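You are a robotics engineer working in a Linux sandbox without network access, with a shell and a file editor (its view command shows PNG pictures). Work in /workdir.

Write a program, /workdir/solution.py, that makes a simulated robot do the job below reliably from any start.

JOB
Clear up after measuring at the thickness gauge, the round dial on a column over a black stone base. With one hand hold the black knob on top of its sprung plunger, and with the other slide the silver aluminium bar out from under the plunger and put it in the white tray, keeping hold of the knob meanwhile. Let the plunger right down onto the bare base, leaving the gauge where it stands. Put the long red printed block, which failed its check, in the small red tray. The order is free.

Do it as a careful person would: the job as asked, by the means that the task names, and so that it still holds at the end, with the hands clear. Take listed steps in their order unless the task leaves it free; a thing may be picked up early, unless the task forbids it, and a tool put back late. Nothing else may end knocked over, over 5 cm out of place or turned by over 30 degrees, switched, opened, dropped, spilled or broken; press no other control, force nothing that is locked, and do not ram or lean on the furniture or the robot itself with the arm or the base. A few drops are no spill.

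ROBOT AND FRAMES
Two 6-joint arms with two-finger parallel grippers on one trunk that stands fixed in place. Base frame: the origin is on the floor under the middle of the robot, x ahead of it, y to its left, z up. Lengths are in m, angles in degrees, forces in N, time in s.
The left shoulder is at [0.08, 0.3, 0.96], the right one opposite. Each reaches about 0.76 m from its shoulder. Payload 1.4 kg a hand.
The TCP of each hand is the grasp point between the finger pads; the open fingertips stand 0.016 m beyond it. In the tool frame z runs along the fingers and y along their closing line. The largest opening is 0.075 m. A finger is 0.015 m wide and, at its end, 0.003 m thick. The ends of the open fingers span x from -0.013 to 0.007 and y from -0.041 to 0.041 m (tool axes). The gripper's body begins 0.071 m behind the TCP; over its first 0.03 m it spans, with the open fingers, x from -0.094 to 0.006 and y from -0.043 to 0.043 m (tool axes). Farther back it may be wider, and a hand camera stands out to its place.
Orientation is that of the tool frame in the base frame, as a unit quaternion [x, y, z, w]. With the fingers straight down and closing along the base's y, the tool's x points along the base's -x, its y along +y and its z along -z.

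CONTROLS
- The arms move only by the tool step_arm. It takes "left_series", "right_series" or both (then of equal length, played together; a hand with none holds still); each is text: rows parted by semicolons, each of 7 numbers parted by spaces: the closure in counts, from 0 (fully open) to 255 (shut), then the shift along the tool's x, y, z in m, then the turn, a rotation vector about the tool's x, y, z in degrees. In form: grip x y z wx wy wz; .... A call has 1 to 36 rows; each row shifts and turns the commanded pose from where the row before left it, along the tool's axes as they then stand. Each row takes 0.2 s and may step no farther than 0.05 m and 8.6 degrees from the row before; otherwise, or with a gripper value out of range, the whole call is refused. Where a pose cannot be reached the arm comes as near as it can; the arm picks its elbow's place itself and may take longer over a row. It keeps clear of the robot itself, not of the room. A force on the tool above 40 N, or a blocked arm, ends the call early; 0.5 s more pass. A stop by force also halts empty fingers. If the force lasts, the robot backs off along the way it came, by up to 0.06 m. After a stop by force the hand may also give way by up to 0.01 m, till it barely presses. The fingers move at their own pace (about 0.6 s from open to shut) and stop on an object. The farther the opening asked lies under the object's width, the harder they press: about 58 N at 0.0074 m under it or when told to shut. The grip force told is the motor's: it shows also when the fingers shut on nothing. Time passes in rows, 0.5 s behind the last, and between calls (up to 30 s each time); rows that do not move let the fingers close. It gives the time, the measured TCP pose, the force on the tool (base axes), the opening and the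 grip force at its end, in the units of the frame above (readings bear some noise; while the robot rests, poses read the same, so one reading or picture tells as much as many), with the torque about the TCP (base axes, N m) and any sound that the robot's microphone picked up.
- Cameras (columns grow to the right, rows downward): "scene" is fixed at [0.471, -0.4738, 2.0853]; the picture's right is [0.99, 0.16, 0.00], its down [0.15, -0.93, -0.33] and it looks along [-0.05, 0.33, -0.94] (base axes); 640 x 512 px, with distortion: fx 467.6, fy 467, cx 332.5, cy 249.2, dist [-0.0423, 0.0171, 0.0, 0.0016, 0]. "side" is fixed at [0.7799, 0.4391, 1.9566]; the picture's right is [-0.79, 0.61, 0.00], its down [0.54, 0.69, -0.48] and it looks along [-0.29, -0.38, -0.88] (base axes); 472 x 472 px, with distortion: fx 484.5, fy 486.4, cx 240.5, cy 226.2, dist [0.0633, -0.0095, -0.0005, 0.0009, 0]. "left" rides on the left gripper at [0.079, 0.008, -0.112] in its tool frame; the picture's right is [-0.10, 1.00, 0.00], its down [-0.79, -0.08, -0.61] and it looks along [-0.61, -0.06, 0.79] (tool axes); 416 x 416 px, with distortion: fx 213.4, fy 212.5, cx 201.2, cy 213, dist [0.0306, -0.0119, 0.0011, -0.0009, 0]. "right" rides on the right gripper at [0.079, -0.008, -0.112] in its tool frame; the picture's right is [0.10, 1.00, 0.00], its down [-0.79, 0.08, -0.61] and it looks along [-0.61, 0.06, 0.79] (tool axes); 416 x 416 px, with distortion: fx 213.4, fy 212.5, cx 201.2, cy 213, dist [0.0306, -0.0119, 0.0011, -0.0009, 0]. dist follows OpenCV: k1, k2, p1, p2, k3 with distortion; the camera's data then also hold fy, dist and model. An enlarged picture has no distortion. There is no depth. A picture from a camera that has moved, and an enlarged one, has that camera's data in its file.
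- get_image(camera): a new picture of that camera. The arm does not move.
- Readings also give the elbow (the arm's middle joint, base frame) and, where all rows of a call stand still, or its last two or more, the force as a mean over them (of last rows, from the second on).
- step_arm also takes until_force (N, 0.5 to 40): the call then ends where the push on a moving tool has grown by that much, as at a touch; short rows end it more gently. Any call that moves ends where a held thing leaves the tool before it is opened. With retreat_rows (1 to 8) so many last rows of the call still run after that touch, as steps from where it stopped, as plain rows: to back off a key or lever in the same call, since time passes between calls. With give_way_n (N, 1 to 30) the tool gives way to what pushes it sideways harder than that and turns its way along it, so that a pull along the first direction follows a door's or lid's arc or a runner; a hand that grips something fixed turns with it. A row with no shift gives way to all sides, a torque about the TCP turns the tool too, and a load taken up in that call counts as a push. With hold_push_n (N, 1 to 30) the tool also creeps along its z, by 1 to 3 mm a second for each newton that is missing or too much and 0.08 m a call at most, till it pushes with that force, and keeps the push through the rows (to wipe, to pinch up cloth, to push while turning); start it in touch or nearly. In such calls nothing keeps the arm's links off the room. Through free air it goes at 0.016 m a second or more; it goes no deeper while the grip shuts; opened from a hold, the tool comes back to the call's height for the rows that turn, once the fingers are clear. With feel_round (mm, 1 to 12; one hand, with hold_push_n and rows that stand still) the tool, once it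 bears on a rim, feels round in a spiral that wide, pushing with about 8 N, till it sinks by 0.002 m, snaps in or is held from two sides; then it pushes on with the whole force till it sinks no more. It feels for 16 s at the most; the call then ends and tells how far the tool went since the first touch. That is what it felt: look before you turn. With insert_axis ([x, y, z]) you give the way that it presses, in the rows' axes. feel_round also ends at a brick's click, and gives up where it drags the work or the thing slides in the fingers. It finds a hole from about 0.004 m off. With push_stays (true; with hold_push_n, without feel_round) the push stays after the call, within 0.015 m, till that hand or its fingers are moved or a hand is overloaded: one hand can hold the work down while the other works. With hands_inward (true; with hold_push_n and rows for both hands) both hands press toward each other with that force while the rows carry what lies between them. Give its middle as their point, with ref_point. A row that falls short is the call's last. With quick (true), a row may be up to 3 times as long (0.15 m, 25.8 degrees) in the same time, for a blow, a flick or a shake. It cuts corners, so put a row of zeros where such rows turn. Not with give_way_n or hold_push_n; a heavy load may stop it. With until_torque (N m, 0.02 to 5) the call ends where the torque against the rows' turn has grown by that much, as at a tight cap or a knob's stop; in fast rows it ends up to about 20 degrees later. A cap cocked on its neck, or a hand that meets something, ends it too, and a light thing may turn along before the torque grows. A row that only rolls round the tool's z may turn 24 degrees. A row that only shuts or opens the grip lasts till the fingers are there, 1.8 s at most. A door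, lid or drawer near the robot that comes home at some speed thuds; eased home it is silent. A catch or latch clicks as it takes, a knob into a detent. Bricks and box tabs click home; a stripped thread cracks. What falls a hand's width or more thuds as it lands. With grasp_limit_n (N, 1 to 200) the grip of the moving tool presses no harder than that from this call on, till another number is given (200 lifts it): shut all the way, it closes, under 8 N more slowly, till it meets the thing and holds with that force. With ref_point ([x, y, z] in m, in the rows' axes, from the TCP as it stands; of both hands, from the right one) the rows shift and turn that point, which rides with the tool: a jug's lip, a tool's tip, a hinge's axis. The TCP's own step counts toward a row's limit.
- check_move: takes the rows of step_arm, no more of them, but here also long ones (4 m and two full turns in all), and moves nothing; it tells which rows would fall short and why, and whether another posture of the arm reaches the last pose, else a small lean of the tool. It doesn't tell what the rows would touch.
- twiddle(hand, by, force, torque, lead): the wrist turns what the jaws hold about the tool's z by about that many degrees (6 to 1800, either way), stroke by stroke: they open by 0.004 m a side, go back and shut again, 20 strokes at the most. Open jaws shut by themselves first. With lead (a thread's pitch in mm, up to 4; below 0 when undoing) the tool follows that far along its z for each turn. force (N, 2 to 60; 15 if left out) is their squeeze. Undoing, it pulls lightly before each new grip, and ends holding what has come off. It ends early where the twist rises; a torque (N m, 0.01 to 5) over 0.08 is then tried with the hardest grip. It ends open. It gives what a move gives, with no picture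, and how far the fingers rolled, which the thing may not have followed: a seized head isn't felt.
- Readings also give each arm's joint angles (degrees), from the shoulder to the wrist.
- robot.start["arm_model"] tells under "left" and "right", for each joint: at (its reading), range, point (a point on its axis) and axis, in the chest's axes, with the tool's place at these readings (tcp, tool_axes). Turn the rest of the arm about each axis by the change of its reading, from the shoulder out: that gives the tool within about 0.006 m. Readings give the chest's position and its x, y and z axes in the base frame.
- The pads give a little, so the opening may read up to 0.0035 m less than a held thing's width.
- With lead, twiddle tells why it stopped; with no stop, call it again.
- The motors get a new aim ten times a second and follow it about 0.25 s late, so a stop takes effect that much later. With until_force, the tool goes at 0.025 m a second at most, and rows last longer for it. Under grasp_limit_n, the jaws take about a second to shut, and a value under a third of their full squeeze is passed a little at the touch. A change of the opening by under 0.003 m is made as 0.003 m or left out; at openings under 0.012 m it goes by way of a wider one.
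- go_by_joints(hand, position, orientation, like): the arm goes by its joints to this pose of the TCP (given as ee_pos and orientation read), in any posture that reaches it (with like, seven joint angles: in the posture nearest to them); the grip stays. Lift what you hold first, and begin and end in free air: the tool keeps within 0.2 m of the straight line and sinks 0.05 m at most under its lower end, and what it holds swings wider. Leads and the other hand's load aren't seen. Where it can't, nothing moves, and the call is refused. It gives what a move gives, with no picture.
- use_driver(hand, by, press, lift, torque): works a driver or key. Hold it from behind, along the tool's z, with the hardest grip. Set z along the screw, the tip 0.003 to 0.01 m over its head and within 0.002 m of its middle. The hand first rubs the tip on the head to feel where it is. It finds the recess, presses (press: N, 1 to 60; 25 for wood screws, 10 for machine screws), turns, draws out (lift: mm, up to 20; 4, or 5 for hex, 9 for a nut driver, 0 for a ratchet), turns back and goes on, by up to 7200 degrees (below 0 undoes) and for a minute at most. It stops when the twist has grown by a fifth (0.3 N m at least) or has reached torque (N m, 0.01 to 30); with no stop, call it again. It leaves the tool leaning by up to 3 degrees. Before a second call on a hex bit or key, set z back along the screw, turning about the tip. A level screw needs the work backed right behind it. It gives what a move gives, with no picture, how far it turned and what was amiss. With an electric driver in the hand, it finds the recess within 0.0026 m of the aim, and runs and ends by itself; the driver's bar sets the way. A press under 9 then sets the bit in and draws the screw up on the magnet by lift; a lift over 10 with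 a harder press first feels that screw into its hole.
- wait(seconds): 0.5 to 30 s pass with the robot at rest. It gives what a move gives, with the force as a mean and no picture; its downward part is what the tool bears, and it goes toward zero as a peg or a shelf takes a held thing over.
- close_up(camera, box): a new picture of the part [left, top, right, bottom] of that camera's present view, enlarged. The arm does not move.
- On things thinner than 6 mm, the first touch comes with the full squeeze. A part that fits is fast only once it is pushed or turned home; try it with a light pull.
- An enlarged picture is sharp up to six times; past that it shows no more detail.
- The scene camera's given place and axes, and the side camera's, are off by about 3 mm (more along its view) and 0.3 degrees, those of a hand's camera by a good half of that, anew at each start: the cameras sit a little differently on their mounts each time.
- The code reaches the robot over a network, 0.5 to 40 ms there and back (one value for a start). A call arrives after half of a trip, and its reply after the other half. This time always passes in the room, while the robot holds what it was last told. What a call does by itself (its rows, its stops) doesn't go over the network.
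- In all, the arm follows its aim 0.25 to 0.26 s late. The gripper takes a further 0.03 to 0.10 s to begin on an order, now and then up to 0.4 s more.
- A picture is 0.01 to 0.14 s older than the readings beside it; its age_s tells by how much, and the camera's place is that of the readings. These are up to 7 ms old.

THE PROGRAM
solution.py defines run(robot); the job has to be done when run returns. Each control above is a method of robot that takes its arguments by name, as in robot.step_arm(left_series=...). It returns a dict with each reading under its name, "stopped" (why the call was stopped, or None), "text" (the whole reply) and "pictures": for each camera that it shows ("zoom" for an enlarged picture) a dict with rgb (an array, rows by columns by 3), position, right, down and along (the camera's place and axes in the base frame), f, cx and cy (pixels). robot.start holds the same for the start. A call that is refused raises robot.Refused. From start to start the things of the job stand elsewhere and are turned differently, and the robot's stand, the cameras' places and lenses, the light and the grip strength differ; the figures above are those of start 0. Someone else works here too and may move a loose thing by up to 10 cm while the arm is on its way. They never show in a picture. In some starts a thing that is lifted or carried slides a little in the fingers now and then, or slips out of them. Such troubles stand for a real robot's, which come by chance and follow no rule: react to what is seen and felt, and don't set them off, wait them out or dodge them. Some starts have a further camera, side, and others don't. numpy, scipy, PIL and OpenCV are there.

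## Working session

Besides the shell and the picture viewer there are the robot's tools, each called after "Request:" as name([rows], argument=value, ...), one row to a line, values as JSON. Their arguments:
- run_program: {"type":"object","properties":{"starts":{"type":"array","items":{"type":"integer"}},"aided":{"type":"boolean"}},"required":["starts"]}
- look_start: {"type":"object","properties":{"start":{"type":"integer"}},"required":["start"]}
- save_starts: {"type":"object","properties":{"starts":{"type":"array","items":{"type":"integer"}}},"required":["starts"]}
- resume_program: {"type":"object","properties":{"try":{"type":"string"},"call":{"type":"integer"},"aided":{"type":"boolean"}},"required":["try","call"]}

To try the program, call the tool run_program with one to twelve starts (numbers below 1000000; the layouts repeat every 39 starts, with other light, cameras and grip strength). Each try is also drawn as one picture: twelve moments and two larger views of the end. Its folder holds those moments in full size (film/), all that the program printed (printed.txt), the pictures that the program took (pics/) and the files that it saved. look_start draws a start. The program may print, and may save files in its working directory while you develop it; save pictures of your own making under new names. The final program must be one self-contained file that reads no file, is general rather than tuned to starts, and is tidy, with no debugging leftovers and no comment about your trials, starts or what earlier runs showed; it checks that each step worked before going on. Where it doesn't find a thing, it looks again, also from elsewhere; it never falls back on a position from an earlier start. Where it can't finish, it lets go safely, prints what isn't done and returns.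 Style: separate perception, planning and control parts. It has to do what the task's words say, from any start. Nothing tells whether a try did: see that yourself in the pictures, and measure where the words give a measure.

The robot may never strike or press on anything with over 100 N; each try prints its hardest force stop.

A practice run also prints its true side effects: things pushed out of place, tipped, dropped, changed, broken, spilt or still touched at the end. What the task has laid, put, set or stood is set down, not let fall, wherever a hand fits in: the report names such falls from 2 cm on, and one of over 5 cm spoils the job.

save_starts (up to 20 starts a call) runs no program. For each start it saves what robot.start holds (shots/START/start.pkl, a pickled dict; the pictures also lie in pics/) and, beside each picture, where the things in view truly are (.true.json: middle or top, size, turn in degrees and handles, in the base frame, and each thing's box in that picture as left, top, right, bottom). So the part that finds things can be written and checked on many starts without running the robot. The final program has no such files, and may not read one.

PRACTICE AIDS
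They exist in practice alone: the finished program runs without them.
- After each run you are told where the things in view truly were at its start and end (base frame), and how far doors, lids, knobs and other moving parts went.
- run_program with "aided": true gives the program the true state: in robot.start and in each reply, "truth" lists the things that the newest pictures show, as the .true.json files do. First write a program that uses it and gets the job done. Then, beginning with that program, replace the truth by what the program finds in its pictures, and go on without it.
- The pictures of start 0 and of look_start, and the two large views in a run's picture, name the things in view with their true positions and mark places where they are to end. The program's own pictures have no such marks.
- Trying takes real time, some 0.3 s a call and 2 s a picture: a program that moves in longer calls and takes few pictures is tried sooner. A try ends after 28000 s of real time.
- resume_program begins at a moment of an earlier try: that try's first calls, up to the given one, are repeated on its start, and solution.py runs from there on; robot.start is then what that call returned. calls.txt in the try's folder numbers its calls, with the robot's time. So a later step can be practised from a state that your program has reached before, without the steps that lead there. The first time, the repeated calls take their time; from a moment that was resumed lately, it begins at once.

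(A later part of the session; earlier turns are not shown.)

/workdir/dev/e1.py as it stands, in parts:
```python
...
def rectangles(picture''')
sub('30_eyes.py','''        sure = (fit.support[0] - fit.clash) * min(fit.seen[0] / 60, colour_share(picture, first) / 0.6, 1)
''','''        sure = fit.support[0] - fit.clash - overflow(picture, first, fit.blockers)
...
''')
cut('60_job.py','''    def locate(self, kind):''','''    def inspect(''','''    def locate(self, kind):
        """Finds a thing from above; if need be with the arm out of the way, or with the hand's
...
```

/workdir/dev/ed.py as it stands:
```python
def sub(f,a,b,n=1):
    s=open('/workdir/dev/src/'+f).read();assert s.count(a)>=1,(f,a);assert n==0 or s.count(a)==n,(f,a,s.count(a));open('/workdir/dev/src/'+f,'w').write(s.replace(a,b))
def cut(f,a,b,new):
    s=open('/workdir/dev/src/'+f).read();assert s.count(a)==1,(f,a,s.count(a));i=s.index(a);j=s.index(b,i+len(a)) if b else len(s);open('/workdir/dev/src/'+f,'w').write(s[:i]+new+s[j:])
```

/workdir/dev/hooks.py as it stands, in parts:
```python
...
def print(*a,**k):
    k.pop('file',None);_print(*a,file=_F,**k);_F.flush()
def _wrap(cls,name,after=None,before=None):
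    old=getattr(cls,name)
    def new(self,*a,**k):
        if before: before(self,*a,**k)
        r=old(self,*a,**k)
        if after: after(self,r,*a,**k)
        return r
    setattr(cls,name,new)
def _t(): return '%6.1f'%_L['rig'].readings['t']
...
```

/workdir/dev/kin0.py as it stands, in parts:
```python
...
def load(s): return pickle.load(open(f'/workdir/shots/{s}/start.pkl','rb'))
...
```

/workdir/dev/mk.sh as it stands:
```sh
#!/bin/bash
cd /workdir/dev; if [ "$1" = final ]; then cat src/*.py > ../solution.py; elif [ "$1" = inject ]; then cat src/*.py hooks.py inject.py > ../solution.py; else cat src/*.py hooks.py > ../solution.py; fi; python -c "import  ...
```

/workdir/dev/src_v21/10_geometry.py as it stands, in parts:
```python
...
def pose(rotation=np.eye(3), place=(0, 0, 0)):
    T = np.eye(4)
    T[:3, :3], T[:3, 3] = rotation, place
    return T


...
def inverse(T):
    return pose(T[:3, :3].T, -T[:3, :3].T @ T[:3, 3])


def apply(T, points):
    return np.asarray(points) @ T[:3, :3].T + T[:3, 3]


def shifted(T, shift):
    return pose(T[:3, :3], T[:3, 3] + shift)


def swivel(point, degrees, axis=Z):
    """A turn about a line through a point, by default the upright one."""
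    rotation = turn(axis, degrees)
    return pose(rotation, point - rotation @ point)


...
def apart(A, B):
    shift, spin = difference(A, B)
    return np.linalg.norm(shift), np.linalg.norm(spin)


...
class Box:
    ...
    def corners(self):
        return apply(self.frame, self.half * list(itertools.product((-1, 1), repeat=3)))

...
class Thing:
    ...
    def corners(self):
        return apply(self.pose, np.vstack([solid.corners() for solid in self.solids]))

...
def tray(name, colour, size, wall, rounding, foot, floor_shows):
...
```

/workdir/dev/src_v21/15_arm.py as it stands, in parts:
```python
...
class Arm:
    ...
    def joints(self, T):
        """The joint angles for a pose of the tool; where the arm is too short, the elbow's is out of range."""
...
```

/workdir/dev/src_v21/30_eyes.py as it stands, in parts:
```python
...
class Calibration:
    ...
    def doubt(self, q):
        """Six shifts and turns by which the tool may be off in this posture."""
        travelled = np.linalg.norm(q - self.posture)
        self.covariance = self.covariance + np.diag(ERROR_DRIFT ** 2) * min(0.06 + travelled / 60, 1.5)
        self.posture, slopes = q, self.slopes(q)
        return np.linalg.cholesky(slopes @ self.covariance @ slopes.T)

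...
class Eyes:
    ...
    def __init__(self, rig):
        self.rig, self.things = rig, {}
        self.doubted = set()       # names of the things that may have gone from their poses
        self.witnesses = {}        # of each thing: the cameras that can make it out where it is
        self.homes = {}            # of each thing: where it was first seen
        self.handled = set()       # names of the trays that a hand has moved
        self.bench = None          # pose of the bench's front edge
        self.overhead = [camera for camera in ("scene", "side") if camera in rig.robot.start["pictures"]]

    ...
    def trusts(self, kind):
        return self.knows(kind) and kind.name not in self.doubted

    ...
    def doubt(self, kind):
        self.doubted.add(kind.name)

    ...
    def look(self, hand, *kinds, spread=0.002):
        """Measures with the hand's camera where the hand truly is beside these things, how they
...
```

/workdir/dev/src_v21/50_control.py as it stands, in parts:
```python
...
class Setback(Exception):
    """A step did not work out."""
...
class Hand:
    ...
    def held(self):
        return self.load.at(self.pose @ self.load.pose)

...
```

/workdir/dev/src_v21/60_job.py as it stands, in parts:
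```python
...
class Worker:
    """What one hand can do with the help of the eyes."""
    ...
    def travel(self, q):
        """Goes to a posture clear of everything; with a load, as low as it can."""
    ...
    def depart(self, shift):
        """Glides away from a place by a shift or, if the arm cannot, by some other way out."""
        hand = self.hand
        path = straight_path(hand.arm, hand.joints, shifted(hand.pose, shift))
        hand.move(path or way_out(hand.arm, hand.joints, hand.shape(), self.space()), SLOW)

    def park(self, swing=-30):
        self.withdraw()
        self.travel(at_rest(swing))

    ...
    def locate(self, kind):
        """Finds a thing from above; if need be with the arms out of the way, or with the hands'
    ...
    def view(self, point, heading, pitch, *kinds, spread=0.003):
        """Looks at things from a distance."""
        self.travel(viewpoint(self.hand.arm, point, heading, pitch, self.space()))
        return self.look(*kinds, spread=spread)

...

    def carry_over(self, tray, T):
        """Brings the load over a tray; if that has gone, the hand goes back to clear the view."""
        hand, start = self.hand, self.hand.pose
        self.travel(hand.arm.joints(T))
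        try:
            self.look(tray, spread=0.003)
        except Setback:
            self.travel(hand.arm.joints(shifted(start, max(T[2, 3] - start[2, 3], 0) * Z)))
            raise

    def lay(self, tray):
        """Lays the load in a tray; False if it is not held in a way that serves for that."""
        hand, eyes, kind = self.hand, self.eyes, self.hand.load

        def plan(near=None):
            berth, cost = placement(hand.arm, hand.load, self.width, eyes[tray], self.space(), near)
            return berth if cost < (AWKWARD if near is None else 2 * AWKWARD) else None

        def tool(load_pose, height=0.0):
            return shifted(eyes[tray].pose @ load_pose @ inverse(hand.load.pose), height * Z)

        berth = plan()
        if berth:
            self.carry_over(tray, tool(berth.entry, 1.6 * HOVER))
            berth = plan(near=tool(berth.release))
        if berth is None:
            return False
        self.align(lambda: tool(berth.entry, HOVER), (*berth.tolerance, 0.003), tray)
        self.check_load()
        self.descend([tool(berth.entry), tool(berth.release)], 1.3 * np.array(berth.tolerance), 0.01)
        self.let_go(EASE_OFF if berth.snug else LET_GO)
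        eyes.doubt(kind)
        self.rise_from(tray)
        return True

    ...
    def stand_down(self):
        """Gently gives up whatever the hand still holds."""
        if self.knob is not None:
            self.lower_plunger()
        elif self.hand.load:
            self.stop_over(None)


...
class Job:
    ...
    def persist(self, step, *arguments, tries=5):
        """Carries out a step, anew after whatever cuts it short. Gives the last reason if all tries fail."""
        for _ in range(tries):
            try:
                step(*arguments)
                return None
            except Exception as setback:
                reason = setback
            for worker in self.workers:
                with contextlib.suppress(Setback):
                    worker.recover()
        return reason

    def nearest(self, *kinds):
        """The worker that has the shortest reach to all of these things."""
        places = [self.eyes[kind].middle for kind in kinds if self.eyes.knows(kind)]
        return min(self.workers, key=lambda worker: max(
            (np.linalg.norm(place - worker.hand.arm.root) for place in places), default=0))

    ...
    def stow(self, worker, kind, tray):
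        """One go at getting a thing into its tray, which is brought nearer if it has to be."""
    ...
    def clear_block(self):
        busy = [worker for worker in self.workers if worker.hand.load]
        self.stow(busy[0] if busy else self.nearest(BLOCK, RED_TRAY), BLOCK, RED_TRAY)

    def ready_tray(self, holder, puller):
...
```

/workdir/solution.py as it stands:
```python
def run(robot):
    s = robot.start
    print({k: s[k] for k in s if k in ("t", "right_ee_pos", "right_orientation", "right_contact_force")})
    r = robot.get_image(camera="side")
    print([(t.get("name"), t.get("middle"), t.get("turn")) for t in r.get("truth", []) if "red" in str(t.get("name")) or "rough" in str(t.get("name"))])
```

```bash
cd /workdir/dev; cat src/45_plans.py
```

```text
# ======================================================================================
# Planning: where to look from, how to take hold and how to set down
# ======================================================================================

HOVER = 0.009                      # of fingers or load over what they are about to go down beside
GRIP_DEPTH = 0.013                 # of the fingertips under a thing's top
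KNOB_LIFT, TRAY_LIFT = 0.012, 0.022
KNOB_REACH = 0.0205                # farthest that the knob's middle may lie beyond the TCP and still be held
HANDY, AWKWARD = 6.4, 8            # costs up to which a way of laying a thing down is planned, and kept
LET_GO, EASE_OFF = 0.005, 0.003    # how much wider than a thing the fingers open in a tray, and in a snug one
SNUG = 0.004                       # play under which a thing goes into a tray nose first
PAD_SPAN = 0.027                   # length over which a slanting finger lies against a thing
PIVOT = 0.075                      # from the pads to the point about which the bar turns when they push its end aside
WALL_GAP = 0.028                   # opening of the fingers that go down round a wall
SKEWS = (0, -10, 10, -20, 20, -30, 30)         # by which the fingers may meet a thing and turn it
COMFORT = np.array([6, 6, 14, 6, 6, 6])        # degrees of room at which a joint costs 1

# tool: the tool's pose in the thing's frame.
Grasp = collections.namedtuple("Grasp", "tool width opening")
# entry, release: the load's poses in the tray's frame as it passes the rim and as it is let go.
# tolerance: what the hand may miss them by, along its heading and across it.
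Berth = collections.namedtuple("Berth", "entry release tolerance snug")


def strain(q):
    """Cost of a posture; it grows toward the ends of the joints' ranges."""
    if joint_room(q) < 2.5:
        return np.inf
    return ((COMFORT / (q - JOINT_LOW)) ** 2 + (COMFORT.min() / (JOINT_HIGH - q)) ** 2).sum()


def strain_over(arm, T, shift):
    """The greatest strain on motors or links in a pose and in that pose shifted."""
    return max(strain(model.joints(place)) for model in (arm, Arm(arm.side)) for place in (T, shifted(T, shift)))


def crowding(gap, least=0.002):
    return (0.004 / gap) ** 2 if gap > least else np.inf


def cheapest(options, extra, floor=0.0):
    """The best of (cost, option) pairs and its whole cost; extra(option) is the part of the
    cost that is slow to work out, and seldom under the floor."""
    best, least = None, np.inf
    for cost, option in sorted(options, key=lambda pair: pair[0]):
        if cost + floor >= least:
            break
        cost += extra(option)
        if cost < least:
            best, least = option, cost
    return best, least


def pinch(rotation, place, tips):
    """The tool with its pads over a place and its lowest fingertip at the given height."""
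    lowest = (finger_points(FINGER[:2], 0, 1) @ rotation[2]).min()
    return pose(rotation, (*(place - rotation[:2] @ PAD), tips - lowest))


def viewpoint(arm, point, heading, pitch, space):
    """A posture with the fingers pointing at a point from a safe distance, about as given."""
    straight = (arm.heading_to(point) - heading + 180) % 360 - 180
    options = []
    distances = (0.08, 0.1, 0.13, 0.16, 0.2)
    for back, share, steepness in itertools.product(distances, np.linspace(0, 1, 6), (0, -10, 10, -20)):
        rotation = tool_rotation(heading + share * straight, pitch + share * (50 - pitch) + steepness)
        T = pose(rotation, point - back * rotation[:, 2])
        options.append((strain_over(arm, T, 0.01 * Z) + 20 * back + share + abs(steepness) / 30, arm.joints(T)))
    hand = hand_spheres(OPEN)
    return cheapest(options, lambda q: crowding(space.clearance(arm, q, hand), 0.035))[0]


def lookouts(arm, space):
    """Postures from which a hand's camera has the bench in view, piece by piece. Until the bench
    is known, the arm stays drawn back."""
    if space.bench is None:
        return [at_rest(swing) for swing in (0, -35, 30)]
    beside = apply(inverse(space.bench), arm.root)[1]
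    points = [apply(space.bench, (0.08, beside + arm.mirror * inward, 0.1)) for inward in (0, 0.2, 0.4, -0.2, -0.4)]
    postures = [viewpoint(arm, point, arm.heading_to(point), 75, space) for point in points]
    return [q for q in postures if q is not None]


def gripped(thing, T, grasp):
    """A thing in the tool frame, once the fingers at T have shut on it and squared it up."""
    load = inverse(T) @ thing.pose
    across = load[:3, np.abs(load[1, :2]).argmax()]
    squaring = Rotation.align_vectors([Y], [across * np.sign(across[1])])[0].as_rotvec()
    load = swivel(PAD, 1, np.degrees(squaring)) @ load
    return thing.at(shifted(load, -apply(load @ grasp.tool, PAD)[1] * Y))


def skewed(tool, width, skew, room):
    """A grasp that meets a thing askew by some degrees, with some room beside the fingers."""
    span = width / np.cos(np.radians(skew)) + PAD_SPAN * abs(np.tan(np.radians(skew)))
    return Grasp(swivel(apply(tool, PAD), skew) @ tool, width, min(span + room, OPEN))


def holds(thing, leaning=False):
    """Tool poses and widths for pinching a lying thing from above, at its middle or toward its
    nearer end. At the farthest reach the fingers take it by the very edge. Of a leaning thing
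    they may take the farther end, and less of its height."""
    for heading, pitch in itertools.product((0, 90, 180, 270), range(30, 125, 5)):
        along, across = np.abs(thing.size[:2] @ turn(Z, heading)[:2, :2])
        offsets = [0, 0.27 * along] if along > across and (pitch < 60 or leaning) else [0]
        offsets += [-0.27 * along] if leaning else [along / 2 - 0.007] if pitch < 40 else []
        for offset, depth in itertools.product(offsets, (GRIP_DEPTH, 0.008)[:1 + leaning]) if across < OPEN else ():
            place = -offset * turn(Z, heading)[:2, 0]
            yield pinch(tool_rotation(heading, pitch), place, thing.size[2] - depth), across


def off_centre(thing, tool):
    """Cost of holding a thing away from its middle; it leaps where little of the pads is on it."""
    offset = np.abs(apply(tool, PAD)[:2])
    return 20 * offset.sum() + 5 * ((thing.size[:2] / 2 - offset).min() < 0.009)


def approach(arm, thing, tool, width, space, skews=SKEWS):
    """The best grasp that leads to a hold, and its cost. That favours a square grasp with room
    beside the fingers, a steep hand and the thing's middle."""
    options = []
    for skew in skews if width < OPEN - 0.02 else (0,):
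        for room in (0.026,) if skew else (0.012, 0.026):
            grasp = skewed(tool, width, skew, room)
            options.append((strain_over(arm, thing.pose @ grasp.tool, 0.04 * Z) + (skew / 15) ** 2
                            + 0.008 / (grasp.opening - width), grasp))

    def crowded(grasp):
        stages = [(0, grasp.opening)]
        stages += [] if thing.level else [(0.035, grasp.opening), (0, (grasp.opening + width) / 2), (0, width)]
        return crowding(min(space.clearance(arm, arm.joints(shifted(thing.pose @ grasp.tool, rise * Z)),
                                            hand_spheres(opening, 0.005, 0.004)) for rise, opening in stages))

    best, cost = cheapest(options, crowded)
    return best, cost + ((heading_and_pitch(tool)[1] - 65) / 45) ** 2 + off_centre(thing, tool)


def beds(kind, tray):
    """The ways in which a thing lies in the middle of a tray with play all round: (yaw, play)."""
    yaws = np.arange(0, 360, 3)
    plays = np.array([(tray.size[:2] / 2 - TRAY_WALL - np.abs(turn(Z, yaw)[:2, :2]) @ kind.size[:2] / 2).min()
                      for yaw in yaws])
    return [(yaw, play) for yaw, play in zip(yaws, plays) if play > 0.62 * plays.max()]


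def berths(load, tray):
    """Ways to lower the load, whose pose is that in the tool frame, to the floor of a tray. A snug
    fit is entered nose first and on a slant, so that the nose finds the wall."""
    by_ends = abs(load.pose[1, 0]) > 0.7
    for yaw, play in beds(load, tray):
        if play > SNUG:
            tilts, slant, tolerance = range(-20, 21, 5), 0, (min(play / 3, 0.003),) * 2
        elif by_ends:
            tilts, slant, tolerance = (0,), 0, (0.002, play / 3)
        else:
            tilts, slant, tolerance = (-12, 12), 1, (0.0017, 0.0013)
        for tilt in tilts:
            lying = load.at(pose(turn(Z, yaw) @ turn(Y, tilt)))
            nose = slant * np.sign(tilt) * turn(Z, yaw)[:, 0]
            centred = shifted(lying.pose, (*-lying.middle[:2], -lying.corners()[:, 2].min()))
            yield Berth(shifted(centred, tray.size[2] * Z - 0.0025 * nose),
                        shifted(centred, TRAY_FLOOR * Z + 0.007 * nose), tolerance, play <= SNUG)


def placement(arm, load, width, tray, space, near=None):
    """The best berth in which the load is let go as low as the fingers can follow, and its cost."""
    to_tool, options = inverse(load.pose), []
    for berth in berths(load, tray):
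        T = tray.pose @ berth.release @ to_tool
        way_in = difference(T, tray.pose @ berth.entry @ to_tool)[0] + 2 * HOVER * Z
        fall = load.at(berth.release).middle[2] - TRAY_FLOOR - load.size[2] / 2
        cost = (strain_over(arm, T, way_in) + fall / 0.008 + (0.0008 / min(berth.tolerance)) ** 2
                + (min(heading_and_pitch(T)[1] - 55, 0) / 30) ** 2)
        options.append((cost + (0 if near is None else apart(T, near)[1] / 15), berth))
    hand = hand_spheres(width + LET_GO, 0.003, 0.005)

    def rise(berth):
        spheres = carried(tray.pose @ berth.release @ to_tool, hand)
        return next((height for height in np.arange(0, 0.017, 0.001)
                     if space.gaps(spheres + (0, 0, height, 0)).min() > 0.0025), np.inf)

    def extra(berth):
        if space.link_gap(arm.link_spheres(arm.joints(tray.pose @ berth.release @ to_tool))) < 0.005:
            return np.inf
        height = rise(berth)
        tail = load.at(berth.release).corners()[:, 2].max() - load.size[2] + height
        return height / 0.008 + (max(tail - tray.size[2] + 0.002, 0) / 0.002 if berth.snug else 0)

    best, cost = cheapest(options, extra)
    return best and best._replace(release=shifted(best.release, rise(best) * Z)), cost


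def free_spots(thing, space, origin):
    """Poses on the bench near the origin that keep a thing apart from all others."""
    beside = apply(inverse(space.bench), origin)[1]
    for x, y in itertools.product((0.06, 0.09, 0.13), beside + np.linspace(-0.25, 0.25, 11)):
        spot = space.bench @ pose(place=(x, y, 0))
        if all(other.distance(spot[None, :3, 3])[0] > thing.size[0] / 2 + 0.02 for other in space.things):
            yield from (spot @ pose(turn(Z, yaw)) for yaw in range(0, 360, 15))


def stopover(arm, load, tray, space, origin):
    """The tool's pose for setting its load down on the bench, near the origin, and its cost. If
    there is a tray, the load has to lie so that it can be taken anew in a way that serves for that."""
    suited = [(tool, width) for tool, width in (holds(load) if tray else ())
              if placement(arm, load.at(inverse(tool)), width, tray, space)[1] < HANDY]
    if tray and not suited:
        return None, np.inf
    hand = hand_spheres(OPEN, padding=0.004)
    leanings = {tilt: load.at(pose()).tipped(Y, tilt).pose @ inverse(load.pose) for tilt in (0, -8, 8, -16, 16)}
    options = [(strain_over(arm, spot @ tool, 0.03 * Z) + 4 * np.linalg.norm(spot[:2, 3] - origin[:2]) + abs(tilt) / 4,
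                (spot, spot @ tool)) for spot in free_spots(load, space, origin) for tilt, tool in leanings.items()]

    def extra(option):
        spot, T = option
        if space.clearance(arm, arm.joints(T), hand) < 0.003:
            return np.inf
        return min((approach(arm, load.at(spot), *hold, space, (0,))[1] for hold in suited), default=0)

    best, cost = cheapest(options, extra, 2.5)
    return best and best[1], cost


def grasps(arm, thing, space):
    """All ways of taking a lying thing: their cost, the grasp, and the thing in the tool frame."""
    for tool, width in holds(thing, not thing.level):
        grasp, cost = approach(arm, thing, tool, width, space)
        if grasp:
            yield cost, grasp, thing.at(inverse(tool))


def choose_grasp(arm, thing, tray, space, near=None):
    """The best grasp that also serves to lay the thing in the tray; failing that, the best one
    that serves for a stopover; or None."""
    options = [(cost + (0 if near is None else apart(thing.pose @ grasp.tool, near)[1] / 15), (grasp, load))
               for cost, grasp, load in grasps(arm, thing, space)]

    def direct(option):
        cost = placement(arm, option[1], option[0].width, tray, space)[1]
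        return cost if cost < HANDY else np.inf

    best, least = cheapest(options, direct)
    for cost, (grasp, load) in sorted(options, key=lambda pair: pair[0])[:3]:
        if least > cost + AWKWARD and stopover(arm, load, tray, space, thing.middle)[1] < np.inf:
            return grasp
    return best and best[0]


def knob_pose(arm, plunger, rotation):
    """The pose of the tool, turned as given, for holding the knob, and its cost. It stays as far
    short of the knob as the arm needs for working the plunger; at worst the links are stretched out."""
    knob = apply(plunger.pose, KNOB_HEIGHT * Z)
    options = [(short / 0.004 + (short / 0.008) ** 4, pose(rotation, knob - rotation @ (PAD / 2 + short * Z)))
               for short in np.arange(0, KNOB_REACH + 0.01, 0.001)]

    def effort(T):
        places = [shifted(T, rise * Z) for rise in (-BAR.size[2], 0, KNOB_LIFT)]
        motors, links = (max(strain(model.joints(place)) for place in places) for model in (arm, Arm(arm.side)))
        return max(motors, min(links, AWKWARD))

    return cheapest(options, effort)


def knob_grasp(arm, plunger, space):
    """The best pose of the tool for holding the knob, and its cost. At the farthest reach the
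    hand points upward and takes the knob with the fingertips."""
    options, hand = [], hand_spheres(OPEN)
    for swing, pitch in [*itertools.product((0, -15, 15, -30, 30), (15, 5, 25, -5)), (0, -21)]:
        T, cost = knob_pose(arm, plunger, tool_rotation(arm.heading_to(plunger.middle) + swing, pitch))
        options.append((cost + abs(swing) / 60 + abs(pitch - 15) / 60, T))
    return cheapest(options, lambda T: crowding(space.clearance(arm, arm.joints(T), hand) / 4))


def last_rest(bar, gauge, way):
    """The shift that draws the bar this way as far as the gauge's base still bears it, or None
    if it is about there."""
    bounds = gauge.size[:2] / 2 - 0.012
    wanted = apply(inverse(gauge.pose), bar.middle + 0.1 * way)
    shift = apply(gauge.pose, (*np.clip(wanted[:2], -bounds, bounds), wanted[2])) - bar.middle
    return shift if np.linalg.norm(shift) > 0.012 else None


def way_off(arm, T, bar, plunger, space):
    """The shifts that draw the held bar clear of the plunger, and then away. They lead back along
    the hand's heading, or as far aside as there is room for where that keeps the bar over the bench."""
    options, hand = [], hand_spheres(bar.size[1])
    for angle in range(-60, 61, 10):
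        way = turn(Z, angle) @ np.cross(Z, T[:3, 1])
        length = max(((plunger.middle - bar.corners()) @ way).max(), 0) + 0.016
        shifts = np.array([length * way + 0.004 * Z, 0.024 * way + 0.012 * Z])
        from_edge = apply(inverse(space.bench), bar.middle + shifts.sum(0))[0]
        options.append((abs(angle) / 25 + max(0.035 - from_edge, 0) / 0.01, shifts))

    def extra(shifts):
        stops = [arm.joints(shifted(T, shift)) for shift in (shifts[0] / 2, shifts[0], shifts.sum(0))]
        return max(strain(q) / 4 + crowding(space.clearance(arm, q, hand)) for q in stops)

    best, _ = cheapest(options, extra)
    return options[len(options) // 2][1] if best is None else best


def swept(arm, bar, T):
    """The tool's pose and the bar, once open fingers that meet its end askew have swung aside and
    turned it into line with them."""
    along = bar.pose[:3, 0] * np.sign(bar.pose[:3, 0] @ T[:3, 2])
    pivot, aside = apply(T, PAD) + PIVOT * along, PIVOT * along @ T[:3, 1]
    if abs(aside) < 0.01:
        return T, bar
    T = swivel(arm.root, np.degrees(aside / np.linalg.norm(pivot - arm.root))) @ T
    return T, bar.at(swivel(pivot, -np.degrees(np.arcsin(along @ T[:3, 1]))) @ bar.pose)


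def end_grasp(arm, bar, gauge, space):
    """A grasp of the bar from its nearer end, and its cost. Where the arm cannot line up with the
    bar, it is askew. The grasp that is kept for the tray is as far in as there is room for."""
    end = np.sign((arm.root - bar.middle) @ bar.pose[:3, 0])
    heading = 90 + 90 * end
    swing = np.clip((arm.heading_to(bar.middle) - yaw_of(bar.pose) - heading + 180) % 360 - 180, -42, 42)
    care = 1.0 if (bar.middle - gauge.middle) @ bar.pose[:3, 0] * end > 0.025 else 0.3
    options, insets = [], np.arange(0.012, 0.05, 0.004)
    for pitch, inset, share in itertools.product(range(8, 52, 2), insets, (0, 0.4, 0.7, 0.85, 1)):
        tool = pinch(tool_rotation(heading, pitch), np.array([end * (bar.size[0] / 2 - inset), 0]), 0.005)
        grasp = skewed(tool, bar.size[1], share * swing, 0.02)
        T = bar.pose @ grasp.tool
        poise = 25 * (0.05 - inset) + min((pitch - 39) ** 2 / 64, abs(pitch - 39) / 8)
        options.append((strain_over(arm, T, 0.05 * np.cross(Z, T[:3, 1])) + 8 * share + care * poise, grasp))

    def extra(grasp):
        T, hand = bar.pose @ grasp.tool, hand_spheres(grasp.opening, 0.005)
        beside = (hand[:, 3] == 0) & (apply(grasp.tool, hand[:, :3])[:, 2] < bar.size[2])
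        gaps = [space.gaps(carried(backed(place, way), hand[~beside])).min()
                for place in (T, swept(arm, bar, T)[0]) for way in (0, 0.03, 0.06)]
        return 4 * crowding(min(gaps)) + crowding(space.clearance(arm, arm.joints(T), hand)) / 10

    return cheapest(options, extra)


def extraction(arm, bar, gauge, space):
    """The cost of taking the bar off the gauge, its last grasp, and the bar in the tool frame."""
    total = 0.0
    for _ in range(2):
        grasp, cost = end_grasp(arm, bar, gauge, space)
        if grasp is None:
            return np.inf, None, None
        T, bar = swept(arm, bar, bar.pose @ grasp.tool)
        load, total = gripped(bar, T, grasp), total + cost
        shift = last_rest(load.at(T @ load.pose), gauge, np.cross(Z, T[:3, 1]))
        if shift is None:
            break
        bar = load.at(shifted(T, shift) @ load.pose)
    return total, grasp, load


# ======================================================================================
# Planning: bringing a tray within reach
# ======================================================================================

def in_place(T, home):
    """Whether a tray has gone so little from its place that it may be left there."""
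    distance, angle = apart(T, home)
    return distance < 0.042 and angle < 25


def tray_gaps(tray, space):
    """How far a tray is from the bench's front edge, and from each other thing."""
    points = apply(tray.pose, along_outline(*tray.size[:2] / 2, 0.005, 0.01, 0.01)[:, :3])
    from_edge = apply(inverse(space.bench), points)[:, 0]
    return np.min([from_edge, *(thing.distance(points) for thing in space.things)], axis=1)


def slides_freely(tray, goal, space):
    """Whether a tray stays on the bench and apart from other things on its way to the goal."""
    space = Space([thing for thing in space.things if not is_over(thing, tray)], space.bench)
    least = np.minimum(tray_gaps(tray, space), 0.01) - 0.001
    stops = [tray.at(between(tray.pose, goal, share)) for share in np.linspace(0, 1, 9)]
    return all((tray_gaps(stop, space) > least).all() for stop in stops)


def needs_lifting(tray, goal, space):
    """Whether a tray has far to go, and something is in its way."""
    return apart(tray.pose, goal)[0] > 0.17 and not slides_freely(tray, goal, space)


def wall_holds(tray, firm):
    """Tool poses for pinching a wall of a tray from above, some way in from its nearer end, with
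    their costs. A firm hold is a deep one."""
    bites = [(0.036, 0.012)] + ([] if firm else [(0.024, 0.007), (0.028, 0.007)])
    for heading, side in itertools.product((0, 90, 180, 270), (-1, 1)):
        rotation = turn(Z, heading)[:2, :2]
        along, across = np.abs(tray.size[:2] @ rotation) / 2
        for pitch, (inset, depth) in itertools.product((27, 30, *range(33, 90, 6)), bites):
            place = rotation @ (inset - along, side * (across - TRAY_WALL / 2))
            tool = pinch(tool_rotation(heading, pitch), place, tray.size[2] - depth)
            yield 0.014 / depth + ((pitch - 65) / 45) ** 2, tool


def wall_grasp(arm, tray, goal, space):
    """The best grasp of a wall for moving a tray to the goal, and its cost."""
    options, hand, crowded = [], hand_spheres(WALL_GAP, 0.003, 0.003), space.including(tray)
    for cost, tool in wall_holds(tray, needs_lifting(tray, goal, space)):
        cost += strain_over(arm, goal @ tool, 0.03 * Z)
        for skew in (0, -15, 15, -30, 30) if cost < np.inf else ():
            first = swivel(apply(tool, PAD), skew) @ tool
            options.append((cost + strain_over(arm, tray.pose @ first, 0.03 * Z) + (skew / 25) ** 2, (first, tool)))

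    def extra(option):
        first, last = arm.joints(tray.pose @ option[0]), arm.joints(goal @ option[1])
        return crowding(crowded.clearance(arm, first, hand)) + crowding(space.clearance(arm, last, hand))

    best, cost = cheapest(options, extra)
    return best and Grasp(best[0], TRAY_WALL, WALL_GAP), cost


def near_places(arm, tray, home, space):
    """Poses near its home to which a tray can be slid toward an arm, with their costs."""
    for distance, bearing, spin in itertools.product((0.02, 0.035, 0.08, 0.11, 0.14), (0, -25, 25), range(-44, 45, 11)):
        way = -turn(Z, arm.heading_to(home[:3, 3]) + bearing)[:, 0]
        T = shifted(swivel(home[:3, 3], spin) @ home, distance * way)
        if slides_freely(tray, T, space):
            yield 3 * distance + abs(spin) / 200 + 3 * (not in_place(T, home)), T


def home_places(arm, tray, home, space):
    """The home of a tray and poses that are well within its place, with their costs."""
    yield 0, home
    for cost, T in near_places(arm, tray.at(home), home, space):
        if in_place(between(home, T, 2), home):
            yield 2 + cost, T


def far_places(arm, tray, home, space):
    """Free poses on the bench, all round an arm, to which a tray can be carried, with their costs."""
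    inward = -turn(Z, arm.heading_to(home[:3, 3]))[:, 0]
    for swing, distance in itertools.product(range(-60, 61, 5), np.arange(0.1, 0.31, 0.04)):
        moved = tray.at(swivel(arm.root, swing) @ shifted(home, distance * inward))
        depth = apply(inverse(space.bench), moved.corners())[:, 0].max()
        if tray_gaps(moved, space).min() > 0.03 and depth < WORK_STRIP - 0.02:
            yield 3 * apart(moved.pose, home)[0], moved.pose


def serving(places, arm, tray, home, loads, space):
    """Adds to the cost of each place for a tray that of laying one of the loads, as grasps() gives
    them, in it there. A tray that its load fills has to stay in place: it could not be moved back."""
    snug = beds(loads[0][2], tray)[0][1] < SNUG
    for cost, T in places(arm, tray, home, space):
        if in_place(T, home) or not snug:
            there = space.including(tray.at(T))
            laying = [(taking, placement(arm, load, grasp.width, tray.at(T), there)[1])
                      for taking, grasp, load in loads]
            yield cost + min((sum(pair) for pair in laying if pair[1] < HANDY), default=np.inf), T
```

```bash
cd /workdir/dev; export PYTHONPATH=.:$PYTHONPATH; python - <<'E'
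from ed import *
cut('60_job.py','    def carry_over(self, tray, T):','    def lay(self, tray):','''    def clear_rim(self, tray):
        """Raises a load that has slipped and hangs so low that it may have pushed the tray."""
        droop = BENCH + tray.size[2] + HOVER - self.hand.held.corners()[:, 2].min()
        if droop > HOVER / 3:
            self.eyes.handled.add(tray.name)
            self.depart((droop + HOVER / 2) * Z)

    def carry_over(self, tray, T):
        """Brings the load over a tray; if that has gone, the hand goes back to clear the view."""
        hand, eyes, start, stood = self.hand, self.eyes, self.hand.pose, self.eyes[tray].pose
        self.travel(hand.arm.joints(T))
        with contextlib.suppress(Setback):
            self.look(tray, spread=0.003)
        self.clear_rim(tray)
        if apart(eyes[tray].pose, stood)[0] > 0.025:
            eyes.doubt(tray)
        if not eyes.trusts(tray):
            self.travel(hand.arm.joints(shifted(start, max(hand.pose[2, 3] - start[2, 3], 0) * Z)))
            raise Setback(f"the {tray.name} is not where it was")

''')
sub('60_job.py','''        self.stow(busy[0] if busy else self.nearest(BLOCK, RED_TRAY), BLOCK, RED_TRAY)
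''','''        worker = busy[0] if busy else self.nearest(BLOCK, RED_TRAY)
        if RED_TRAY.name in self.eyes.handled:     # once the block fills it, it cannot be moved back
            worker.locate(RED_TRAY)
            self.persist(self.put_back, RED_TRAY, tries=2)
        self.stow(worker, BLOCK, RED_TRAY)
''')
sub('60_job.py','''            for worker in self.workers:
                worker.park()
            worker = self.nearest(tray)
''','''            for worker in self.workers:
                worker.stand_down()
                worker.park()
            worker = self.nearest(tray)
''')
sub('30_eyes.py','names of the trays that a hand has moved','names of the trays that a hand may have moved')
E
sed -n '/def clear_rim/,/def rise_from/p' src/60_job.py; cat hooks.py; cat resume.py; cat inject.py; grep -n "RED_TRAY =\|BLOCK =\|BAR =\|WHITE_TRAY =" -A2 src/*.py
```

```text
    def clear_rim(self, tray):
        """Raises a load that has slipped and hangs so low that it may have pushed the tray."""
        droop = BENCH + tray.size[2] + HOVER - self.hand.held.corners()[:, 2].min()
        if droop > HOVER / 3:
            self.eyes.handled.add(tray.name)
            self.depart((droop + HOVER / 2) * Z)

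    def carry_over(self, tray, T):
        """Brings the load over a tray; if that has gone, the hand goes back to clear the view."""
        hand, eyes, start, stood = self.hand, self.eyes, self.hand.pose, self.eyes[tray].pose
        self.travel(hand.arm.joints(T))
        with contextlib.suppress(Setback):
            self.look(tray, spread=0.003)
        self.clear_rim(tray)
        if apart(eyes[tray].pose, stood)[0] > 0.025:
            eyes.doubt(tray)
        if not eyes.trusts(tray):
            self.travel(hand.arm.joints(shifted(start, max(hand.pose[2, 3] - start[2, 3], 0) * Z)))
            raise Setback(f"the {tray.name} is not where it was")

    def lay(self, tray):
        """Lays the load in a tray; False if it is not held in a way that serves for that."""
        hand, eyes, kind = self.hand, self.eyes, self.hand.load

        def plan(near=None):
            berth, cost = placement(hand.arm, hand.load, self.width, eyes[tray], self.space(), near)
            return berth if cost < (AWKWARD if near is None else 2 * AWKWARD) else None

        def tool(load_pose, height=0.0):
            return shifted(eyes[tray].pose @ load_pose @ inverse(hand.load.pose), height * Z)

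        berth = plan()
        if berth:
            self.carry_over(tray, tool(berth.entry, 1.6 * HOVER))
            berth = plan(near=tool(berth.release))
        if berth is None:
            return False
        self.align(lambda: tool(berth.entry, HOVER), (*berth.tolerance, 0.003), tray)
        self.check_load()
        self.descend([tool(berth.entry), tool(berth.release)], 1.3 * np.array(berth.tolerance), 0.01)
        self.let_go(EASE_OFF if berth.snug else LET_GO)
        eyes.doubt(kind)
        self.rise_from(tray)
        return True

    def rise_from(self, tray):


# ---------------- dev hooks
import pickle,time,traceback
np.set_printoptions(precision=4,suppress=True,linewidth=200)
_L={'follow':[],'fits':[],'pic':None,'n':0,'rig':None,'truth':None}
_F=open('log.txt','w');_print=print
def print(*a,**k):
    k.pop('file',None);_print(*a,file=_F,**k);_F.flush()
def _wrap(cls,name,after=None,before=None):
    old=getattr(cls,name)
    def new(self,*a,**k):
        if before: before(self,*a,**k)
        r=old(self,*a,**k)
        if after: after(self,r,*a,**k)
        return r
    setattr(cls,name,new)
def _t(): return '%6.1f'%_L['rig'].readings['t']
def _nm(a): return ','.join(getattr(x,'name',getattr(x,'side','')) for x in a if hasattr(x,'name') or hasattr(x,'side'))
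class _Px:
    def __init__(s,r): s._r=r
    def __getattr__(s,n): return getattr(s._r,n)
    def close_up(s,**k):
        r=s._r.close_up(**k);t=r.get('truth')
        if isinstance(t,dict): t=t.get('things',t)
        _L['truth']=t;_L['cam']=k['camera'];return r
def _rig(self,r,robot): _L['rig']=self;self.robot=_Px(robot)
_wrap(Rig,'__init__',_rig)
def _step(self,r,**k):
    ex=[f'{a}: {b}' for a,b in self.readings.items() if a=='stopped' and b or 'reach' in a or 'sound' in a or 'hear' in a]
    if r or ex: print(_t(),'  !!',r,ex)
_wrap(Rig,'step',_step)
def _fol(self,r,post):
    _L['follow'].append((self.side,_L['rig'].readings['t'],np.array(post),self.joints,self.way,self.sag.copy(),self.order,self.closure,_L['rig'].readings[self.side+'_contact_force']))
_wrap(Hand,'follow',_fol)
def _set0(self,*a,**k): _L['n']=len(_L['follow']);_L['m']=difference(self.pose,a[0])[0]
def _set(self,r,goal,w,*a,**k):
    if len(_L['follow'])>_L['n']: print(_t(),'   settle',self.side[0],len(_L['follow'])-_L['n'],np.round(1000*_L['m'],1),'->',np.round(1000*difference(self.pose,goal)[0],1),'%.1f'%self.miss(goal,w))
_wrap(Hand,'settle',_set,_set0)
def _cr0(self,goal,*a,**k): _L['c']=(len(_L['follow']),self.pose[:3,3],goal)
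def _cr(self,r,goal,*a,**k):
    n,p,g=_L['c'];d=g[:3,3]-p;d/=np.linalg.norm(d)+1e-9;P=np.array([self.arm.tool(f[3])[:3,3]-p for f in _L['follow'][n:]]);off=P-np.outer(P@d,d)
    print(_t(),'   creep',self.side[0],len(P),'len %.0f'%(1000*np.linalg.norm(g[:3,3]-p)),'off',np.round(1000*np.linalg.norm(off,axis=1),1),'F',_L['rig'].readings[self.side+'_contact_force'])
_wrap(Hand,'creep',_cr,_cr0)
def _grip(self,r,*a): print(_t(),'   grip',self.side[0],a,'%.1f'%(1000*self.opening),_L['rig'].readings[self.side+'_grip_force'])
_wrap(Hand,'shut',_grip)
def _op(self,r,*a): print(_t(),'   open',self.side[0],['%.1f'%(1e3*x) for x in a],'%.1f'%(1000*self.opening),_L['rig'].readings[self.side+'_grip_force'])
_wrap(Hand,'open',_op)
def _sol(self,r,*a):
    if _L.get('mute'): return
    p=self.picture;_L['last']=r
    uv=r.linearised(r.amounts,4)[0]
    im=p.rgb[:,:,::-1].copy();im[p.covered>0]=(im[p.covered>0]*0.8+np.array([50,20,0])).astype(np.uint8)
    for u,v in uv: cv2.circle(im,(int(u*16),int(v*16)),10,(0,255,0),-1,cv2.LINE_AA,4)
    for h in _L['rig'].hands.values():
        if h.load and _L['cam']==h.side:
            for u,v in Fit(p,[h.held],[],r.things).linearised(np.zeros(0),4)[0]: cv2.circle(im,(int(u*16),int(v*16)),10,(0,200,255),-1,cv2.LINE_AA,4)
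    k=len(_L['fits']);cv2.putText(im,f'{k} {_t()} {r.things[0].name} {r.support[0]:.2f}',(4,16),0,0.55,(255,0,255),2)
    cv2.imwrite(f'fit{k:03d}.jpg',im)
    _L['fits'].append(dict(t=_L['rig'].readings['t'],rgb=cv2.imencode('.png',p.rgb)[1],cov=cv2.imencode('.png',p.covered)[1],eye=p.eye,axes=p.axes,f=p.f,centre=p.centre,start=[(t.name,t.pose) for t in self.start],end=[(t.name,t.pose) for t in r.things],fr=[(g.members,g.pivot,g.twists) for g in self.freedoms],bl=[(t.name,t.pose) for t in self.blockers],support=r.support,seen=r.seen,truth=_L['truth'],cam=_L['cam'],hands={n:(h.pose,h.read_pose,h.joints,h.opening) for n,h in _L['rig'].hands.items()}))
_wrap(Fit,'solved',_sol)
_lik=likeliest
def likeliest(*a):
    _L['mute']=True;r=_lik(*a);_L['mute']=False;_L.setdefault('lik',[]).append(r);return r
_fi=fit_resting
def fit_resting(*a):
    _L['fi']=_fi(*a);return _L['fi']
def _ml0(self,hand,p): _L['h0']=hand.held;_L['lik']=[]
def _ml(self,r,hand,p):
    a,b=_L['h0'],hand.held;T=hand.pose;ax=np.array([np.cross(T[:3,1],Z),T[:3,1],Z])
    print(_t(),'   load',' '.join('%.2f/%d'%(F.support[0],F.seen[0]) for F in _L['lik']),np.round(1000*ax@(b.middle-a.middle),1),'%.1f'%apart(a.pose,b.pose)[1])
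_wrap(Eyes,'measure_load',_ml,_ml0)
def _li(self,r,hand,kind,tray,*a):
    F=_L['fi']
    if F is None: return print(_t(),'  round none')
    _sol(F,F);print(_t(),f'  round#{len(_L["fits"])-1}',tray,r,'%.2f/%d'%(F.support[0],F.seen[0]),np.round(F.things[0].middle,3),'tilt %.0f'%np.degrees(np.arccos(min(F.things[0].pose[2,2],1))))
_wrap(Eyes,'look_round',_li)
def _lk0(self,hand,*a,**k): _L['p0']=hand.pose
def _lk(self,r,hand,*kinds,**k):
    F=_L['last'];sh,sp=difference(_L['p0'],hand.pose)
    print(_t(),f'  look#{len(_L["fits"])-1}',hand.side[0],_nm(kinds),len(r),np.round(F.support,2),F.seen,'corr',np.round(sh*1000,1),np.round(sp,1),'own',np.round(F.amounts[:-6],1))
_wrap(Eyes,'look',_lk,_lk0)
def _ex(self,r,cam,g): print(_t(),f'  examine#{len(_L["fits"])-1}',cam,g.name,'%.2f'%r[1],np.round(r[0][0].middle,3),'%.0f'%yaw_of(r[0][0].pose),np.round(_L['last'].support,2))
_wrap(Eyes,'examine',_ex)
def _mm(self,r,hand): print(_t(),'  mount',hand.side,'%.2f'%_L['last'].score,None if hand.calibration.mount is None else np.round(1000*hand.calibration.mount[:3,3],1))
_wrap(Eyes,'measure_mount',_mm)
for _n in [n for n in vars(Worker) if not n.startswith('_') and n not in('space','travel','look','check_load','run','fallen','check_knob','plunger_rest','withdraw','choose_end')]:
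    _wrap(Worker,_n,None,(lambda n:lambda self,*a,**k:print(_t(),n,self.hand.side[0],_nm(a)))(_n))
_rp=Job.report
def _rep(self,what,sb):
    if sb: _print('NOT DONE',what,sb)
    return _rp(self,what,sb)
Job.report=_rep
def _wf(name,show):
    old=globals()[name]
    def new(*a,**k):
        r=old(*a,**k)
        if r is not None and (type(r) is not tuple or r[0] is not None): print(_t(),'   plan',name,show(r))
        return r
    globals()[name]=new
_g=lambda g:'w%.0f o%.0f hp%s x%.0f'%(g.width*1e3,g.opening*1e3,np.round(heading_and_pitch(g.tool)),1e3*apply(g.tool,PAD)[0])
_wf('choose_grasp',_g);_wf('end_grasp',lambda r:_g(r[0])+' c%.1f'%r[1])
_si=Setback.__init__
def _sb(self,*a): print(_t(),'SETBACK',*a);_print(_t(),str(a[0])[:90]);Exception.__init__(self,*a)
Setback.__init__=_sb
_pe=Job.persist
def _per(self,step,*a,**k):
    def guarded(*a):
        try: return step(*a)
        except Setback: raise
        except Exception as e: traceback.print_exc(file=_F);_print('FAULT',repr(e));raise
    return _pe(self,guarded,*a,**k)
Job.persist=_per
_run=run
def run(robot):
    t=time.time()
    try: _run(robot)
    except Exception as e: traceback.print_exc(file=_F);_print('CRASH',repr(e))
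    finally:
        pickle.dump({k:_L[k] for k in('follow','fits')},open('log.pkl','wb'));print('real %.0f s, cpu %.0f'%(time.time()-t,time.process_time()))

_run2=run
class _Rs:
    def __init__(s,r):
        s._r=r;s.start=dict(r.start);P=dict(s.start.get('pictures',{}))
        for c in('scene','side','left','right'):
            if c not in P:
                try: P.update(r.get_image(camera=c)['pictures'])
                except Exception as e: _print('no',c,e)
        s.start['pictures']=P
    def __getattr__(s,n): return getattr(s._r,n)
Job.clear_block=lambda self:None
def run(robot): _run2(_Rs(robot))


# ---------------- dev fault injection: the calibration is led astray
_inj={}
def _spoil(w,key):
    if key not in _inj:
        _inj[key]=1;c=w.hand.calibration
        rng=np.random.default_rng(int(_L['rig'].robot.start['pictures']['scene']['rgb'][::50,::50].sum())+len(_inj))
        a=rng.uniform(0,6.28);d=c.doubt(w.hand.joints)
        c.learn(shifted(w.hand.pose,0.04*np.array([np.cos(a),np.sin(a),0])),d,0.02*np.eye(6));print(_t(),'INJECT',key);_print(_t(),'inject',key)
_rd=Worker.reach_down
def _reach(self,grasp,*scene):
    _spoil(self,'pick');return _rd(self,grasp,*scene)
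Worker.reach_down=_reach
_co=Worker.carry_over
def _carry(self,tray,T):
    if tray.name=='white tray':
        self.travel(self.hand.arm.joints(T));_spoil(self,'lay')
    return _co(self,tray,T)
Worker.carry_over=_carry
_wrap(Calibration,'unlearn',lambda s,r:(print(_t(),'UNLEARN'),_print(_t(),'unlearn')))
src/10_geometry.py:365:BAR = slotted_bar(0.12, 0.02)
src/10_geometry.py-366-BLOCK, BLOCK_ON_SIDE = block(0.07, 0.04, 0.025), block(0.07, 0.025, 0.04)
src/10_geometry.py-367-TRAY_WALL, TRAY_FLOOR = 0.0023, 0.003
src/10_geometry.py:368:WHITE_TRAY = tray("white tray", "pale", (0.13, 0.11, 0.0396), 0.0018, 0.0098, 0.0023, False)
src/10_geometry.py:369:RED_TRAY = tray("red tray", "red", (0.08, 0.056, 0.026), TRAY_WALL, 0.0057, 0.0022, True)
src/10_geometry.py-370-
src/10_geometry.py-371-
```

```bash
cd /workdir/dev; cat > inject_droop.py <<'E'


# ---------------- dev fault injection: the load truly hangs lower than believed
_inj={}
_lay=Worker.lay
def _droop(self,tray):
    hand=self.hand
    if hand.load.name not in _inj:
        _inj[hand.load.name]=1
        here=hand.pose;pad=apply(here,PAD);across=here[:3,1]
        opts=[hand.held.at(swivel(pad,a,across)@hand.held.pose) for a in ((-27,27) if tray.name=='red tray' else (-16,16))]
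        nose=lambda t:t.pose[2,0]*np.sign(t.pose[:3,0]@np.cross(Z,across))*np.sign(np.cross(Z,across)@here[:3,2])
        up=max(opts,key=nose)
        hand.load=up.at(inverse(here)@up.pose);print(_t(),'INJECT droop');_print(_t(),'inject',hand.load.name)
    return _lay(self,tray)
Worker.lay=_droop
_wrap(Worker,'clear_rim',None,lambda s,tray:_print(_t(),'rim clearance %.1f'%(1e3*(s.hand.held.corners()[:,2].min()-BENCH-tray.size[2]))))
E
./mk.sh; cat >> ../solution.py <<'E'
_wrap(Worker,'clear_rim',None,lambda s,tray:_print(_t(),'rim clearance %.1f'%(1e3*(s.hand.held.corners()[:,2].min()-BENCH-tray.size[2]))))
E
```

```text
2859 ../solution.py
```

Request:
run_program(starts=[829], aided=true)

```text
start 829: the program ran to its end; ended at 509 s after 362 calls; force stops 0; side effects: flake tray was pushed out of place; picture: runs/054_start829/film.png
truly, at the start (base frame, m): thickness gauge lifting knob middle [0.514, -0.33, 1.087], slid to 0.0195 (shut 0.0, open 0.04); profile offcut middle [0.525, -0.327, 0.91], turned -135.0 degrees; flake tray middle [0.774, -0.243, 0.88], turned -105.0 degrees; rough printed block middle [0.342, -0.53, 0.872], turned -74.0 degrees; red parts tray middle [0.387, -0.694, 0.873], turned 164.0 degrees; thickness gauge zero button middle [0.502, -0.319, 1.003], slid to -0.0 (shut 0.0, open 0.003); thickness gauge middle [0.537, -0.354, 0.975], turned -135.0 degrees; thickness gauge power switch middle [0.558, -0.374, 1.037], turned to -12.0 degrees (shut -12.0, open 12.0); assembly bench fittings drawer middle [0.69, -0.365, 0.745], slid to 0.0 (shut 0.0, open 0.33); printed knob middle [0.587, -0.615, 0.871], turned -135.0 degrees
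truly, at the end (base frame, m): thickness gauge lifting knob middle [0.542, -0.296, 1.067], slid to -0.0 (shut 0.0, open 0.04); profile offcut middle [0.735, -0.196, 0.874], turned -162.0 degrees; flake tray middle [0.737, -0.206, 0.88], turned -106.0 degrees; rough printed block middle [0.397, -0.697, 0.876], turned -98.0 degrees; red parts tray middle [0.397, -0.695, 0.873], turned 177.0 degrees; thickness gauge zero button middle [0.535, -0.282, 1.003], slid to -0.0 (shut 0.0, open 0.003); thickness gauge power switch middle [0.572, -0.352, 1.037], turned to -12.0 degrees (shut -12.0, open 12.0); thickness gauge middle [0.558, -0.326, 0.975], turned -152.0 degrees; printed knob middle [0.587, -0.615, 0.871], turned -135.0 degrees; ribbon roll middle [0.552, -0.693, 0.881], turned -135.0 degrees; ribbon roll middle [0.488, -0.757, 0.881], turned -135.0 degrees; assembly bench prints drawer middle [0.301, -0.753, 0.745], slid to 0.0 (shut 0.0, open 0.33); battery cell middle [0.392, -0.831, 0.869], turned -135.0 degrees; layer-shifted test cube middle [0.679, -0.596, 0.87], turned -126.0 degrees; unfinished test cube middle [0.658, -0.643, 0.867], turned -117.0 degrees
truly, parts that move: thickness gauge lifting knob slides from 0 (shut) to 40 (open) mm: 19.5 at the start, -0 to 29.3 on the way, -0 at the end; thickness gauge zero button slides from 0 (shut) to 3 (open) mm: -0 at the start, -0 to -0 on the way, -0 at the end; thickness gauge power switch turns from -12 (shut) to 12 (open) degrees: -12 at the start, -12 to -12 on the way, -12 at the end; assembly bench fittings drawer slides from 0 (shut) to 330 (open) mm: 0 at the start, 0 to 0 on the way, 0 at the end; assembly bench prints drawer slides from 0 (shut) to 330 (open) mm: 0 at the start, 0 to 0 on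 the way, 0 at the end; tag printer power switch turns from -12 (shut) to 12 (open) degrees: -12 at the start, -12 to -12 on the way, -12 at the end; tag printer print button slides from 0 (shut) to 3 (open) mm: -0 at the start, -0 to -0 on the way, -0 at the end; first printed roller bearing slides from 0 (shut) to 6 (open) mm: 0 at the start, 0 to 0 on the way, 0 at the end
  35.9 rim clearance -11.6
  44.0 the red tray is not where it was
 124.9 rim clearance 14.2
 283.1 the plunger does not come up
 363.9 rim clearance 11.6
 425.6 a move ended early (stopped in row 7 (right hand): the held thing left the tool; the comma
 450.8 a move ended early (stopped in row 8 (right hand): the held thing left the tool; the comma
```

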